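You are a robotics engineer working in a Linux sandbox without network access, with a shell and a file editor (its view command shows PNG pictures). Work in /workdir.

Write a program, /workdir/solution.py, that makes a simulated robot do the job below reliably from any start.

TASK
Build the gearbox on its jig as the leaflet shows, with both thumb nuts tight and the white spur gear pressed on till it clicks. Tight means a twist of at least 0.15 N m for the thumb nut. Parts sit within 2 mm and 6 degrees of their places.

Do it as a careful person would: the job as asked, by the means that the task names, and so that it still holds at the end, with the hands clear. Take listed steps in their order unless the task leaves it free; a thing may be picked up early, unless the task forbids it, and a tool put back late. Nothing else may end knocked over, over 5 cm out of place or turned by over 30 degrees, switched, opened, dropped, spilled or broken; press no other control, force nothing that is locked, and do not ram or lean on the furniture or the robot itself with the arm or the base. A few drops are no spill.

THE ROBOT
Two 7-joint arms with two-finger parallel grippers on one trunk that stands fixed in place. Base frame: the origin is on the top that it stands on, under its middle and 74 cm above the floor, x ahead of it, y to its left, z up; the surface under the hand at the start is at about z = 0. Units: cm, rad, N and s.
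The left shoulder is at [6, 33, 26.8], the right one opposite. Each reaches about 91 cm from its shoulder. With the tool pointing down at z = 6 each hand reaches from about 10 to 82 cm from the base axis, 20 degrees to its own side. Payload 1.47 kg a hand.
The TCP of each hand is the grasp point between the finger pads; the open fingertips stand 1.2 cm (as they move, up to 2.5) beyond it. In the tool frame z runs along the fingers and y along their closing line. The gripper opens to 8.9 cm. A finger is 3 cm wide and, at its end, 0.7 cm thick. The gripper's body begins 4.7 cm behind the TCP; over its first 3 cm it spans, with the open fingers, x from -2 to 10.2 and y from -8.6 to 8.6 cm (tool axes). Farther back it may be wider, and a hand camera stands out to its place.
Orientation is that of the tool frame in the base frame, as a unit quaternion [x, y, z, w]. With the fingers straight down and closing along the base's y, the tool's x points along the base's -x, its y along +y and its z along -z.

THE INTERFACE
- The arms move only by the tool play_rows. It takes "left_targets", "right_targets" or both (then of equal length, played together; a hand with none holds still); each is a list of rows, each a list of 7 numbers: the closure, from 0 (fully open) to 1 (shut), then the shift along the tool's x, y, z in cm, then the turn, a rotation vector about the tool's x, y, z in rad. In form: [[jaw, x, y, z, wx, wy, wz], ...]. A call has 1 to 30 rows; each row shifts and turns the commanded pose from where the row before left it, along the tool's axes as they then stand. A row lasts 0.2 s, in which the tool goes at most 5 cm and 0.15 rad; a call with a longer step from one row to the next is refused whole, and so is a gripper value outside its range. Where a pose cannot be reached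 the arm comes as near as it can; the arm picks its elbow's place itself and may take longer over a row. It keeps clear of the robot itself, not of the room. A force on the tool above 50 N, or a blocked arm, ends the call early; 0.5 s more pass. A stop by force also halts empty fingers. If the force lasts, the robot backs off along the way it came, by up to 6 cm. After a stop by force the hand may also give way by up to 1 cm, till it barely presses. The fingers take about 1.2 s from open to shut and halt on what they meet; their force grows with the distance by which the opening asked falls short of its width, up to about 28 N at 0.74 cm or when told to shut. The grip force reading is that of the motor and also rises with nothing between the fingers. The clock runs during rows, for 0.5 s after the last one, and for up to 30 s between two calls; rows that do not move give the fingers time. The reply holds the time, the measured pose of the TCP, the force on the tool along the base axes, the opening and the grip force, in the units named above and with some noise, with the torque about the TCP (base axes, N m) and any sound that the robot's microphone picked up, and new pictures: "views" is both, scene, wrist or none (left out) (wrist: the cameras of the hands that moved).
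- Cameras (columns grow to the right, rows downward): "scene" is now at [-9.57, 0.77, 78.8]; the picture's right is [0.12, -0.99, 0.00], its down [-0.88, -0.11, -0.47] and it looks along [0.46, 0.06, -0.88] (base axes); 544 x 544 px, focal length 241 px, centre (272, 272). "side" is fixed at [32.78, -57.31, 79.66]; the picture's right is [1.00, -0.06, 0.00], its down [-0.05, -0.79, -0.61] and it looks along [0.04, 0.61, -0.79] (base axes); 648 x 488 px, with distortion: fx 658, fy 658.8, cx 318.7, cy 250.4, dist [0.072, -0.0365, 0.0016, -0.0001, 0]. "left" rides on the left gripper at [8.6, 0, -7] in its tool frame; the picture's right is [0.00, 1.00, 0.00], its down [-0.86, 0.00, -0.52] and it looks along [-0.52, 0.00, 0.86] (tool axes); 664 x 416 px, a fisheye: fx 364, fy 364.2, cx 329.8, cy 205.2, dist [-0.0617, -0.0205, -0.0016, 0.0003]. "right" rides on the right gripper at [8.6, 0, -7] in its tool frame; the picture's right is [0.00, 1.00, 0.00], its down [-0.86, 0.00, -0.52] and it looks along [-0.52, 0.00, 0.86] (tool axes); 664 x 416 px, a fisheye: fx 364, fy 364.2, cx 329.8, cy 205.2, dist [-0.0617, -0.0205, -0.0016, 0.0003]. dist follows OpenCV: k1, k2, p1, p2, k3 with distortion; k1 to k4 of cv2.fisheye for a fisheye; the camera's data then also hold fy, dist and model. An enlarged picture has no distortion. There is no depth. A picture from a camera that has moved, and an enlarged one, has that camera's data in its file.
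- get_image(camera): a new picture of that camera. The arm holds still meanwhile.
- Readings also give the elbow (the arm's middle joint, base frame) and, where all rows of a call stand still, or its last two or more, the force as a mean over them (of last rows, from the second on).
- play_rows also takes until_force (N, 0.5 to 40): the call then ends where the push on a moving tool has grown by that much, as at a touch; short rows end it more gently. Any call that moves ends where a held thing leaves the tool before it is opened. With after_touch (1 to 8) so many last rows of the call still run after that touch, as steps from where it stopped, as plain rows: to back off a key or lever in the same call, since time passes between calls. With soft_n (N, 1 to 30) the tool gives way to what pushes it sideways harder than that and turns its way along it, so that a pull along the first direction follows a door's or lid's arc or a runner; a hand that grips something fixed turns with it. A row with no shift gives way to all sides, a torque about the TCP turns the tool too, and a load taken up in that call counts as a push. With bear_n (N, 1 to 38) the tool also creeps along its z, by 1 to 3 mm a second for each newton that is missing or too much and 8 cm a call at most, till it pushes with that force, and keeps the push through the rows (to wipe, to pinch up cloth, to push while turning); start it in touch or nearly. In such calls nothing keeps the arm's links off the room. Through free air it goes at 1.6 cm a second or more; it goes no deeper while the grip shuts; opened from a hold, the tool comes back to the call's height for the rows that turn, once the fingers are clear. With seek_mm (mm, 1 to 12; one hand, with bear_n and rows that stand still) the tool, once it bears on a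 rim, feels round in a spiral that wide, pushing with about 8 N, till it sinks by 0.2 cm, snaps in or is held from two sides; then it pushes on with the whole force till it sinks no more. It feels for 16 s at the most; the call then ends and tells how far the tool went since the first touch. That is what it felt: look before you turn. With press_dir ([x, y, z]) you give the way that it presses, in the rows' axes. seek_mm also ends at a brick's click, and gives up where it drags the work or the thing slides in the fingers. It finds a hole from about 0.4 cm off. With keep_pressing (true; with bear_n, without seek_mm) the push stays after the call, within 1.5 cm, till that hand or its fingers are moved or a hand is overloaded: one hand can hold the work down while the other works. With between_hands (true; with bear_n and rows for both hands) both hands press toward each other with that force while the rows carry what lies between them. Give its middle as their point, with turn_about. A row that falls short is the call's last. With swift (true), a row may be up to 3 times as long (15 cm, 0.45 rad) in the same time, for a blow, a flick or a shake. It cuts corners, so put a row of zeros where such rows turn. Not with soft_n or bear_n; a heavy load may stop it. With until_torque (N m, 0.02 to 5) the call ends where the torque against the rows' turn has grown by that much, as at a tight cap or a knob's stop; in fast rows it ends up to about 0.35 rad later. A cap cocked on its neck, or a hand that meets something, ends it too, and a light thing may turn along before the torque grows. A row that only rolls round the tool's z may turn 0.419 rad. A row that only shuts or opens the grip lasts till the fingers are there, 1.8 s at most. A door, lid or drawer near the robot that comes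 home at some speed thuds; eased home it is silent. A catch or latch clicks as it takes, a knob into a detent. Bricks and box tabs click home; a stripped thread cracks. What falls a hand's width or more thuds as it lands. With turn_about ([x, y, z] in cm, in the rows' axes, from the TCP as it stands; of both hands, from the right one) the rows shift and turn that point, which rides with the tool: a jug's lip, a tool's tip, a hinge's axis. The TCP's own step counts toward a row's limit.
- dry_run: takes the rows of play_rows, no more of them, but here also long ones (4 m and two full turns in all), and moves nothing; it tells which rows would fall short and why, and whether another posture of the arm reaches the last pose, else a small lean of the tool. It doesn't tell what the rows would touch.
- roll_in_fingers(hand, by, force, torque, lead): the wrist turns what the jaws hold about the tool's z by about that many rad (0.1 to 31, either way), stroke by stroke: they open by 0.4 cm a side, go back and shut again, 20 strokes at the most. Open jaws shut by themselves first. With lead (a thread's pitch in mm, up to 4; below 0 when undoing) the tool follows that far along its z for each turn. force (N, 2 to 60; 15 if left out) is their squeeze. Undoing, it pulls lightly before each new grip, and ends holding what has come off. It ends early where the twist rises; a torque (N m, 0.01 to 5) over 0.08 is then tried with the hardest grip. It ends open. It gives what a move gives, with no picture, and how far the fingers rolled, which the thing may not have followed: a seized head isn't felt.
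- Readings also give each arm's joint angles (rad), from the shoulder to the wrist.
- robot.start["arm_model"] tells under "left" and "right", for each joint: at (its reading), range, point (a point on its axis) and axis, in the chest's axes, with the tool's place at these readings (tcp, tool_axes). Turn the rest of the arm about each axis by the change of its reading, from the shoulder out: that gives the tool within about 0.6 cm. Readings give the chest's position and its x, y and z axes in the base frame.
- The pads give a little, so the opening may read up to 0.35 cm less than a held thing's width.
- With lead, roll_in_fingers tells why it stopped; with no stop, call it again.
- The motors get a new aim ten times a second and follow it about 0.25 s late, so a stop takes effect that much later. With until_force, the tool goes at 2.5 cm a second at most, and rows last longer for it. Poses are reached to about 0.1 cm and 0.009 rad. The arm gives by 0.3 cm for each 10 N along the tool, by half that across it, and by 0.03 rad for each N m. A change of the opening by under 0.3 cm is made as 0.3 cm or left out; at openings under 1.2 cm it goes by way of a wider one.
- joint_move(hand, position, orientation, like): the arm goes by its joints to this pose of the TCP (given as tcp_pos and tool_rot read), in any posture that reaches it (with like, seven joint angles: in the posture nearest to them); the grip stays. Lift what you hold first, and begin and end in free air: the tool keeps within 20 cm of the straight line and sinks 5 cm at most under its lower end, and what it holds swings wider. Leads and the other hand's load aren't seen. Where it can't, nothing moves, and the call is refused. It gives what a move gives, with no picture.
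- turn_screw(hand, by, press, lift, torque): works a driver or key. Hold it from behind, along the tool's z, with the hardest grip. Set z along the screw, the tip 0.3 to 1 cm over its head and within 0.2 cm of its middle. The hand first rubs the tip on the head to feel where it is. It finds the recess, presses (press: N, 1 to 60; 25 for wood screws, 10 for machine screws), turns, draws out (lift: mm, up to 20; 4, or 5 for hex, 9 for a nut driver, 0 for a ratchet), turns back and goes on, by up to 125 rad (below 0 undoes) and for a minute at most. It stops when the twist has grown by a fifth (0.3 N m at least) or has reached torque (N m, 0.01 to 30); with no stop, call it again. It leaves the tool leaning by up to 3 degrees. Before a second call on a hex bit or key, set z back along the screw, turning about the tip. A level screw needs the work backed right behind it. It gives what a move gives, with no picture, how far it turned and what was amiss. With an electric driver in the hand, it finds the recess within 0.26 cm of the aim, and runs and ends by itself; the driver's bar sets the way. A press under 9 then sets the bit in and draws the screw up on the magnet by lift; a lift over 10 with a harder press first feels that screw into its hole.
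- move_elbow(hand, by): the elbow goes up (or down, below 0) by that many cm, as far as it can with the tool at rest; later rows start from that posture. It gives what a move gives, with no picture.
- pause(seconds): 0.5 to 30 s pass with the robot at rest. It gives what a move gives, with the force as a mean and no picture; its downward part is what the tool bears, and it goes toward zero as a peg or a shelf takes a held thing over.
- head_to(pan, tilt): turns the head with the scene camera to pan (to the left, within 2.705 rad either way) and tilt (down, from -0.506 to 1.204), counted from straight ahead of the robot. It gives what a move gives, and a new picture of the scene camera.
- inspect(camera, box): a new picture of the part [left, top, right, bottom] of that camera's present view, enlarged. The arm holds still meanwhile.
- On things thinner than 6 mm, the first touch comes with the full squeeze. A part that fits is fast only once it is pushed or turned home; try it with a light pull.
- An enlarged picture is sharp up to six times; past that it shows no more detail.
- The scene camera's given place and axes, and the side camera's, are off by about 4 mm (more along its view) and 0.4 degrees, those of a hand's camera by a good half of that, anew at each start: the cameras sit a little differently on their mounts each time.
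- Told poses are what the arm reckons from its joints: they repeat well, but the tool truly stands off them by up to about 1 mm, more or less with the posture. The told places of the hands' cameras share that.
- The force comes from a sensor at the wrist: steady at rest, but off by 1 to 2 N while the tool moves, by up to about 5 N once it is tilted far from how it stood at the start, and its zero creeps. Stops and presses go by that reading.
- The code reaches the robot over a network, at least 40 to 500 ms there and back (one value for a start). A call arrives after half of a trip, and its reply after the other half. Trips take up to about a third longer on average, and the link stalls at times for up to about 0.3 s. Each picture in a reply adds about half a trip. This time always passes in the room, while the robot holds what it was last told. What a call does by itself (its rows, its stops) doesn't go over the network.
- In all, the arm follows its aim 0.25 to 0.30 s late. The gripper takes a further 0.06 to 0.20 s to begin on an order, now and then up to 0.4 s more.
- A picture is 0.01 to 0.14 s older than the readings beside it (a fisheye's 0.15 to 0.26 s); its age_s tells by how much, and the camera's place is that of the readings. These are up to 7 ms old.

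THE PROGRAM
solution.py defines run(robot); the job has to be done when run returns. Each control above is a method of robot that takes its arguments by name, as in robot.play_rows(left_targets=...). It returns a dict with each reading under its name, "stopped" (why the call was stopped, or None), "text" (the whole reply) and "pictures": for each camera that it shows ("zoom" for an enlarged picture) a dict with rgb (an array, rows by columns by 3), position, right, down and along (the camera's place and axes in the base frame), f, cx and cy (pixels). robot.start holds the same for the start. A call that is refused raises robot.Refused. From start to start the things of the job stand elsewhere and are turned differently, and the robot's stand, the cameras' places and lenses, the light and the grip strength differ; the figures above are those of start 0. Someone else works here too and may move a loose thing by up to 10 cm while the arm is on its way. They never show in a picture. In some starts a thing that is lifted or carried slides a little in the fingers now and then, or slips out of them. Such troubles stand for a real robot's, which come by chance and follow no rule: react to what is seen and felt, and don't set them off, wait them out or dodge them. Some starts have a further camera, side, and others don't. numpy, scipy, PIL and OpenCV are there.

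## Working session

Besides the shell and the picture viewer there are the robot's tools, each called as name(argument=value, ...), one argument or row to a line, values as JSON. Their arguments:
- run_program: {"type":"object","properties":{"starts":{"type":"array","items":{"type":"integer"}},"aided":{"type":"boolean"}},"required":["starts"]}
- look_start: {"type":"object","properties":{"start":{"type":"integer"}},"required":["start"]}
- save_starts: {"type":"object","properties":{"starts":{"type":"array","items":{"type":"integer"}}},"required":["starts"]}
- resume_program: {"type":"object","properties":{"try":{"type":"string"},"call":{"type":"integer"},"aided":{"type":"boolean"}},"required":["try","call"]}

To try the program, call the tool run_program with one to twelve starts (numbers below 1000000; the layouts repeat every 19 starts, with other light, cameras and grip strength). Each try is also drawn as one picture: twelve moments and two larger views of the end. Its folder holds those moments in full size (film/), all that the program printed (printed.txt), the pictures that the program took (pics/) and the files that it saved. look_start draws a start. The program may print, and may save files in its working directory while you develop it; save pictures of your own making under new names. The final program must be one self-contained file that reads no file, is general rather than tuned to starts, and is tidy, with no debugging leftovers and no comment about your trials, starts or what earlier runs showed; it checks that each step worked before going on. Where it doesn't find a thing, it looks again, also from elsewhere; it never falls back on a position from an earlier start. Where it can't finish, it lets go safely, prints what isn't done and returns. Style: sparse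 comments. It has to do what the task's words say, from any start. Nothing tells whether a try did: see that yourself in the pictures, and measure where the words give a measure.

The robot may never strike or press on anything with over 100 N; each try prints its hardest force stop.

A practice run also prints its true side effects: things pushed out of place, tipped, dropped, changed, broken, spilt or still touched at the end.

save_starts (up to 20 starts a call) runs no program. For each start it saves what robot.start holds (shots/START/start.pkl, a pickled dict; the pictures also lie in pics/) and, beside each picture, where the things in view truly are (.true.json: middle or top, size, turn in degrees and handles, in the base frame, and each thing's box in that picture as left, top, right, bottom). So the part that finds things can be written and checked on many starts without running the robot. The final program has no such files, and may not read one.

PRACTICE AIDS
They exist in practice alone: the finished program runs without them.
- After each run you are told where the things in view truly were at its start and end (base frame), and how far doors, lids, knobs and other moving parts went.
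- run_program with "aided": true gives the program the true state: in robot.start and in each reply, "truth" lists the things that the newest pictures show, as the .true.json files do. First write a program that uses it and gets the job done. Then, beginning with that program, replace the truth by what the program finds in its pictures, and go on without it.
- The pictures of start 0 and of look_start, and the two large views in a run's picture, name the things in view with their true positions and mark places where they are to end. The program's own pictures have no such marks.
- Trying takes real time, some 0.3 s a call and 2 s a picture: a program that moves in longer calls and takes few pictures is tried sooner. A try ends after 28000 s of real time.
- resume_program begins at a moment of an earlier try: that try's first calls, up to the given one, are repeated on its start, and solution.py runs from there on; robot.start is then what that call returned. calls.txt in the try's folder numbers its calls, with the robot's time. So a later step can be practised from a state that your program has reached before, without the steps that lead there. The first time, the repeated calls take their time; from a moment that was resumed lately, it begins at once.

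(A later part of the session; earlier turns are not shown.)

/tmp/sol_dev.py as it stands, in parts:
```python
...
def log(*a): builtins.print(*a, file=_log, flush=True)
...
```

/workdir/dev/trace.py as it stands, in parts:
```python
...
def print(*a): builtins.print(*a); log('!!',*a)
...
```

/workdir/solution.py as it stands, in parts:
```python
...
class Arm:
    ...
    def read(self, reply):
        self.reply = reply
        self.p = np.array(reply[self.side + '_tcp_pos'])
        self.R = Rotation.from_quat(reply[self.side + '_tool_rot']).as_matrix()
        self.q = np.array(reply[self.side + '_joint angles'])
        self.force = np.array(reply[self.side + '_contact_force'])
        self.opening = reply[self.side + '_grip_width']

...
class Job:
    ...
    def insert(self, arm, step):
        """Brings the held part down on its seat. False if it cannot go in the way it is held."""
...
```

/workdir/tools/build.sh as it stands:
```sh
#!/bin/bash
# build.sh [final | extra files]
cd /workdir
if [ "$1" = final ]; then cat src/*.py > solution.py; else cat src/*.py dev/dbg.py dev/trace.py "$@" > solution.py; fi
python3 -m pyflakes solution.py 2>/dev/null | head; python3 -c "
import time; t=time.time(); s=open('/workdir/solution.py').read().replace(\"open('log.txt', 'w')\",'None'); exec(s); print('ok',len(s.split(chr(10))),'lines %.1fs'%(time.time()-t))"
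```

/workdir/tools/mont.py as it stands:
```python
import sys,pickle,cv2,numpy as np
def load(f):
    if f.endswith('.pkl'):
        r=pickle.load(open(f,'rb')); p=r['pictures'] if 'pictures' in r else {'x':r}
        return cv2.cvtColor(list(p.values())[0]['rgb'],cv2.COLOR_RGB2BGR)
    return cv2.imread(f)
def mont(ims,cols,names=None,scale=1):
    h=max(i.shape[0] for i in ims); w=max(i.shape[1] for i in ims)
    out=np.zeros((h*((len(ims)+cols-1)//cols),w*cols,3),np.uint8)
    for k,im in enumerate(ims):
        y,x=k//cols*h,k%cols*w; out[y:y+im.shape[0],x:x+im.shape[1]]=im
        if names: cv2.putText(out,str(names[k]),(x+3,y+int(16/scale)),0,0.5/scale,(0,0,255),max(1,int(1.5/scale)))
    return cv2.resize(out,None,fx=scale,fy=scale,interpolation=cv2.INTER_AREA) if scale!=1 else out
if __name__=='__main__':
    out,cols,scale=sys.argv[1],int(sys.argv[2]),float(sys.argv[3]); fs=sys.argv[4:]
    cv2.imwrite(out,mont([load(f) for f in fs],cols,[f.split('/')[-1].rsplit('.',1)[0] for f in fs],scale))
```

run_program(
  starts=[1035,1037,1019,1021],
)

```text
start 1035: the program ran to its end; ended at 1219 s after 397 calls; force stops 0; side effects: none; picture: runs/052_start1035/film.png
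truly, at the start (base frame, cm): gearbox bearing middle [22.0, 25.9, 1.7], turned -115.0 degrees; gearbox bearing middle [26.3, 23.9, 1.7], turned -115.0 degrees; gearbox bearing middle [30.7, 21.8, 1.7], turned -115.0 degrees; gearbox bearing middle [20.0, 21.6, 1.7], turned -115.0 degrees; gearbox bearing middle [24.3, 19.5, 1.7], turned -115.0 degrees; gearbox bearing middle [28.7, 17.5, 1.7], turned -115.0 degrees; output gear middle [12.3, 5.4, 2.1], turned -62.0 degrees; idler gear middle [10.2, -10.4, 2.1], turned 57.0 degrees; input gear middle [31.0, -6.4, 2.6], turned 101.0 degrees; top plate middle [39.0, 5.0, 0.5], turned -90.0 degrees; thumb nut middle [17.9, 30.9, 0.6], turned -175.0 degrees; thumb nut middle [41.3, -10.5, 0.6], turned 61.0 degrees; spur gear middle [35.8, -27.5, 0.8], turned 6.0 degrees; gearbox leaflet middle [57.2, 3.7, 13.3], turned -89.0 degrees; bearing board middle [25.3, 21.7, 0.8], turned -115.0 degrees; gear block middle [26.3, -19.0, 0.6], turned -90.0 degrees
truly, at the end (base frame, cm): gearbox bearing middle [24.5, 4.6, 6.2], turned -142.0 degrees; gearbox bearing middle [24.5, 1.0, 6.2], turned -84.0 degrees; gearbox bearing middle [24.5, -2.6, 6.2], turned -142.0 degrees; gearbox bearing middle [24.5, 4.6, 2.8], turned -144.0 degrees; gearbox bearing middle [24.5, 1.0, 2.8], turned -130.0 degrees; gearbox bearing middle [24.5, -2.6, 2.8], turned -173.0 degrees; output gear middle [24.5, -2.6, 4.6], turned -64.0 degrees; idler gear middle [24.5, 1.0, 4.6], turned 26.0 degrees; input gear middle [24.5, 4.5, 5.1], turned 117.0 degrees; top plate middle [24.6, 1.0, 5.9], turned -90.0 degrees; thumb nut middle [24.5, 8.6, 6.9], turned -161.0 degrees; thumb nut middle [24.5, -6.6, 6.9], turned 62.0 degrees; spur gear middle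 [24.5, 4.5, 7.4], turned 30.0 degrees
output gear: the output gear slipped out

start 1037: the program ran to its end; ended at 1120 s after 373 calls; force stops 0; side effects: none; picture: runs/052_start1037/film.png
truly, at the start (base frame, cm): gearbox bearing middle [23.4, 20.2, 1.7], turned -118.0 degrees; gearbox bearing middle [27.7, 18.0, 1.7], turned -118.0 degrees; gearbox bearing middle [31.9, 15.7, 1.7], turned -118.0 degrees; gearbox bearing middle [21.2, 16.0, 1.7], turned -118.0 degrees; gearbox bearing middle [25.4, 13.7, 1.7], turned -118.0 degrees; gearbox bearing middle [29.6, 11.5, 1.7], turned -118.0 degrees; output gear middle [40.3, -13.0, 2.1], turned -170.0 degrees; idler gear middle [21.9, -21.1, 2.1], turned -170.0 degrees; input gear middle [38.3, -38.3, 2.6], turned -2.0 degrees; top plate middle [32.7, -7.8, 0.5], turned -87.0 degrees; thumb nut middle [36.5, 5.0, 0.6], turned -102.0 degrees; thumb nut middle [41.0, 4.9, 0.6], turned 72.0 degrees; spur gear middle [37.9, -22.6, 0.8], turned 171.0 degrees; gearbox leaflet middle [54.8, -16.3, 13.3], turned -89.0 degrees; bearing board middle [26.5, 15.8, 0.8], turned -118.0 degrees; gear block middle [26.3, -29.0, 0.6], turned -90.0 degrees
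truly, at the end (base frame, cm): gearbox bearing middle [24.5, -5.4, 6.2], turned -121.0 degrees; gearbox bearing middle [24.5, -9.0, 6.2], turned -103.0 degrees; gearbox bearing middle [24.5, -12.6, 6.2], turned -90.0 degrees; gearbox bearing middle [24.5, -5.4, 2.8], turned -165.0 degrees; gearbox bearing middle [24.5, -9.0, 2.8], turned -146.0 degrees; gearbox bearing middle [24.5, -12.6, 2.8], turned -146.0 degrees; output gear middle [24.5, -12.6, 4.6], turned -149.0 degrees; idler gear middle [24.5, -9.0, 4.6], turned 158.0 degrees; input gear middle [24.5, -5.4, 5.1], turned 26.0 degrees; top plate middle [24.6, -8.9, 5.9], turned -90.0 degrees; thumb nut middle [24.5, -16.6, 6.9], turned -144.0 degrees; thumb nut middle [24.5, -1.4, 6.9], turned 91.0 degrees; spur gear middle [24.5, -5.4, 7.4], turned -164.0 degrees

start 1019: the program ran to its end; ended at 4712 s after 2127 calls; force stops 0; side effects: none; picture: runs/052_start1019/film.png
truly, at the start (base frame, cm): gearbox bearing middle [20.0, 24.6, 1.7], turned -117.0 degrees; gearbox bearing middle [24.3, 22.4, 1.7], turned -117.0 degrees; gearbox bearing middle [28.6, 20.3, 1.7], turned -117.0 degrees; gearbox bearing middle [17.9, 20.3, 1.7], turned -117.0 degrees; gearbox bearing middle [22.2, 18.1, 1.7], turned -117.0 degrees; gearbox bearing middle [26.5, 16.0, 1.7], turned -117.0 degrees; output gear middle [31.6, -22.2, 2.1], turned -147.0 degrees; idler gear middle [48.0, -32.6, 1.8], turned -87.0 degrees; input gear middle [17.0, -0.1, 2.6], turned -109.0 degrees; top plate middle [39.6, -7.2, 0.5], turned 82.0 degrees; thumb nut middle [47.0, -6.6, 0.6], turned -146.0 degrees; thumb nut middle [42.9, 9.5, 0.6], turned 102.0 degrees; spur gear middle [35.6, -8.9, 1.4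], turned -149.0 degrees; gearbox leaflet middle [59.8, -1.0, 13.3], turned -90.0 degrees; gear block middle [38.9, -26.9, 0.6], turned -98.0 degrees; bearing board middle [23.3, 20.3, 0.8], turned -117.0 degrees
truly, at the end (base frame, cm): gearbox bearing middle [19.9, 24.4, 1.7], turned -117.0 degrees; gearbox bearing middle [42.0, -0.3, 0.4], turned -23.0 degrees; gearbox bearing middle [29.5, -0.4, 2.8], turned -142.0 degrees; gearbox bearing middle [29.6, -7.5, 6.2], turned -142.0 degrees; gearbox bearing middle [29.5, -4.0, 2.8], turned -130.0 degrees; gearbox bearing middle [29.5, -7.6, 2.8], turned -116.0 degrees; output gear middle [29.6, -7.6, 4.6], turned -170.0 degrees; idler gear middle [29.4, -4.0, 4.6], turned -119.0 degrees; input gear middle [29.5, -0.3, 5.1], turned -77.0 degrees; top plate middle [29.6, -3.9, 5.9], turned 90.0 degrees; thumb nut middle [47.0, -6.6, 0.6], turned -146.0 degrees; thumb nut middle [42.9, 9.5, 0.6], turned 102.0 degrees; spur gear middle [18.0, -10.0, 0.8], turned 177.0 degrees
lower idler bearing: the bearing is not in its place
lower idler bearing: the bearing could not be grasped where it lay
idler gear: the idler gear is not in its place
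idler gear: the idler gear is not in its place
idler gear: the idler gear is not in its place
upper output bearing: the bearing is not in its place
upper output bearing: the bearing had to be set down
upper output bearing: the bearing had to be set down
upper output bearing: the bearing had to be set down
upper output bearing: the bearing had to be set down
upper output bearing: the bearing had to be set down
upper output bearing: the bearing had to be set down
upper output bearing: the bearing had to be set down
upper output bearing: the bearing had to be set down
upper output bearing: the bearing had to be set down
upper output bearing: the bearing had to be set down
upper output bearing: the bearing had to be set down
upper output bearing: the bearing had to be set down
upper output bearing: the bearing had to be set down
upper output bearing: the bearing had to be set down
upper output bearing: the bearing had to be set down
upper output bearing: the bearing had to be set down
upper output bearing: the bearing had to be set down
upper output bearing: the bearing had to be set down
upper output bearing: the bearing had to be set down
upper output bearing: the bearing had to be set down
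upper output bearing: the bearing had to be set down
upper output bearing: the bearing had to be set down
upper output bearing: the bearing had to be set down
Stopped: gave up on the upper output bearing. Not done: upper output bearing, upper idler bearing, upper input bearing, right thumb nut, left thumb nut, spur gear.

start 1021: the program ran to its end; ended at 1341 s after 436 calls; force stops 0; side effects: none; picture: runs/052_start1021/film.png
truly, at the start (base frame, cm): gearbox bearing middle [14.4, 20.1, 1.7], turned -98.0 degrees; gearbox bearing middle [19.1, 19.4, 1.7], turned -98.0 degrees; gearbox bearing middle [23.9, 18.7, 1.7], turned -98.0 degrees; gearbox bearing middle [13.7, 15.4, 1.7], turned -98.0 degrees; gearbox bearing middle [18.4, 14.7, 1.7], turned -98.0 degrees; gearbox bearing middle [23.2, 14.0, 1.7], turned -98.0 degrees; output gear middle [34.6, -2.6, 2.1], turned 175.0 degrees; idler gear middle [21.8, 3.3, 2.1], turned 75.0 degrees; input gear middle [9.2, -10.8, 2.6], turned -98.0 degrees; top plate middle [40.5, -4.0, 0.5], turned -87.0 degrees; thumb nut middle [33.2, 28.2, 0.6], turned -78.0 degrees; thumb nut middle [45.1, 8.9, 0.6], turned 59.0 degrees; spur gear middle [19.1, -33.0, 0.8], turned -112.0 degrees; gearbox leaflet middle [60.0, -10.8, 13.3], turned -93.0 degrees; gear block middle [31.3, -24.0, 0.6], turned -90.0 degrees; bearing board middle [18.8, 17.1, 0.8], turned -98.0 degrees
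truly, at the end (base frame, cm): gearbox bearing middle [29.5, -0.4, 6.2], turned -83.0 degrees; gearbox bearing middle [29.5, -4.0, 6.2], turned -98.0 degrees; gearbox bearing middle [29.5, -0.4, 2.8], turned -51.0 degrees; gearbox bearing middle [29.5, -7.6, 6.2], turned -128.0 degrees; gearbox bearing middle [29.5, -4.0, 2.8], turned -130.0 degrees; gearbox bearing middle [29.5, -7.6, 2.8], turned 180.0 degrees; output gear middle [29.5, -7.6, 4.6], turned 167.0 degrees; idler gear middle [29.5, -4.0, 4.6], turned 6.0 degrees; input gear middle [29.6, -0.4, 5.1], turned -64.0 degrees; top plate middle [29.5, -4.0, 5.9], turned -90.0 degrees; thumb nut middle [29.5, 3.6, 6.9], turned -96.0 degrees; thumb nut middle [29.5, -11.6, 6.9], turned 62.0 degrees; spur gear middle [29.6, -0.4, 7.4], turned 33.0 degrees
lower output bearing: the bearing slipped out
spur gear: the spur gear slipped out
```

```bash
cd /workdir; timeout 60 python3 - <<'E'
import sys,cv2,json,glob,numpy as np
sys.path.insert(0,'tools')
from mont import mont
sel=[]
for f in sorted(glob.glob('runs/052_start1019/pics/*_zoom.json'),key=lambda f:int(f.split('/')[-1].split('_')[0])):
    j=json.load(open(f)); p,a=np.array(j['position']),np.array(j['along'])
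    w,h=2*j['cx'],2*j['cy']
    v=np.array([29.5,-7.6,6.4])-p; z=v@a
    if p[2]<35 and z>5 and j['f']>1000:
        u=j['f']*(v@np.array(j['right']))/z+j['cx']; w=j['f']*(v@np.array(j['down']))/z+j['cy']
        if 230<u<430 and 200<w<460: sel.append(f[:-5]+'.png')
n=[int(f.split('/')[-1].split('_')[0]) for f in sel]; print(len(n),n[:60])
sel=sel[:21]
cv2.imwrite('view/a.png',mont([cv2.resize(cv2.imread(f),(400,400)) for f in sel],7,[f.split('/')[-1].split('_')[0] for f in sel],0.55))
E
tools/build.sh final >/dev/null; diff dev/final_v2.py solution.py | wc -l; grep -c "open(\|SPY\|log(" solution.py
```

```text
197 [74, 397, 495, 501, 508, 514, 520, 526, 532, 539, 550, 553, 555, 572, 578, 584, 590, 596, 603, 609, 615, 644, 650, 656, 662, 668, 675, 681, 687, 720, 726, 732, 738, 744, 751, 757, 763, 791, 797, 803, 809, 815, 821, 827, 834, 861, 867, 873, 880, 886, 892, 898, 904, 932, 938, 944, 950, 956, 962, 968]
10
3
```

View /workdir/view/a.png

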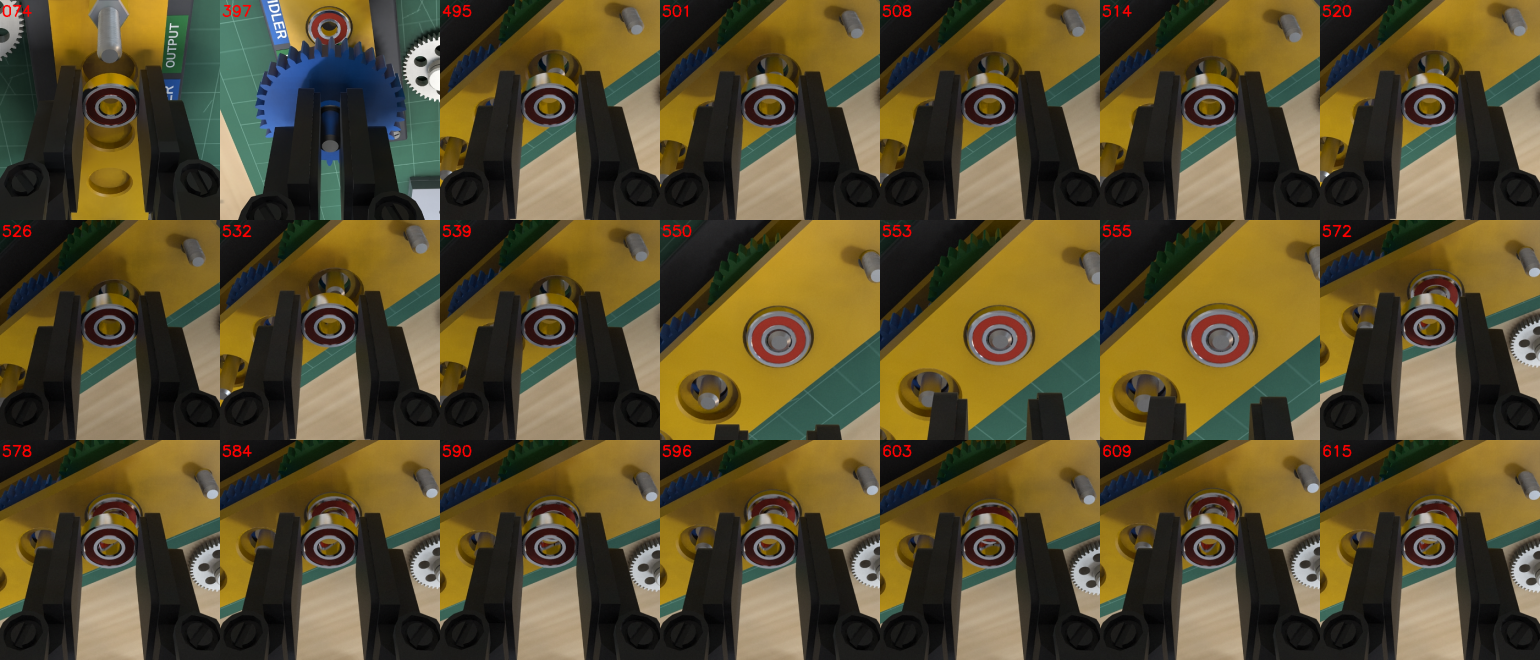

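View /workdir/runs/052_start1019/film.png

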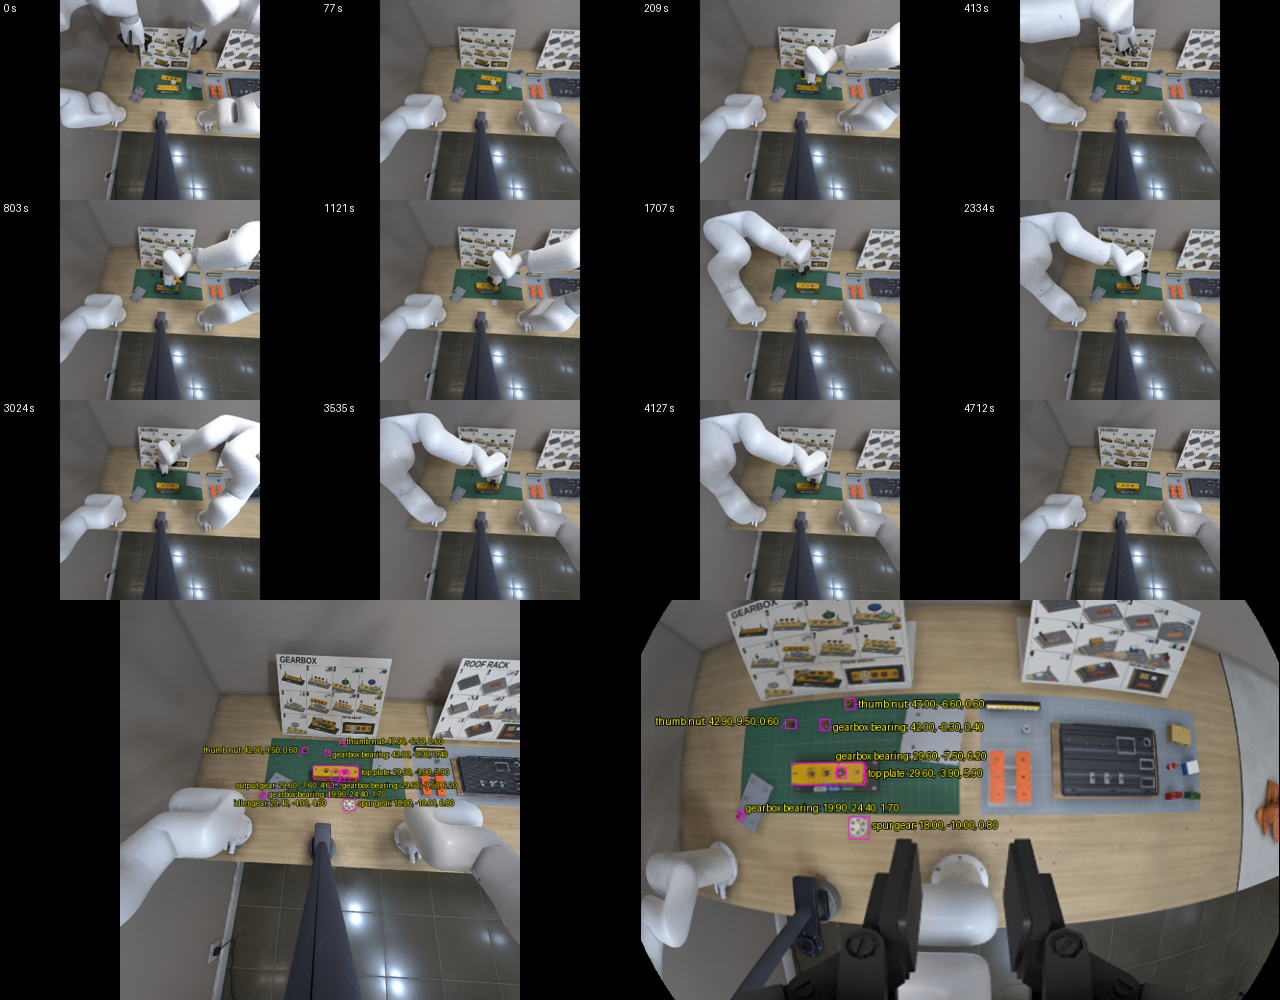

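```bash
cd /workdir; grep -n "open(\|SPY\|log(" solution.py | cut -c1-110; python3 -c "
ns={}; exec(open('solution.py').read(),ns); print(callable(ns['run']))"; cat src/*.py | cmp - solution.py && echo clean
```

```text
546:            logs = np.log(rgb + 6)
563:        sigma = 1.5 ** max(0, round(np.log(sigma / 0.8) / np.log(1.5))) * 0.8
577:        fine, pool = max(0.8, 0.022 * scale, 0.2 * grain * scale), 1.3 ** round(np.log(grain * scale) / np
True
clean
```

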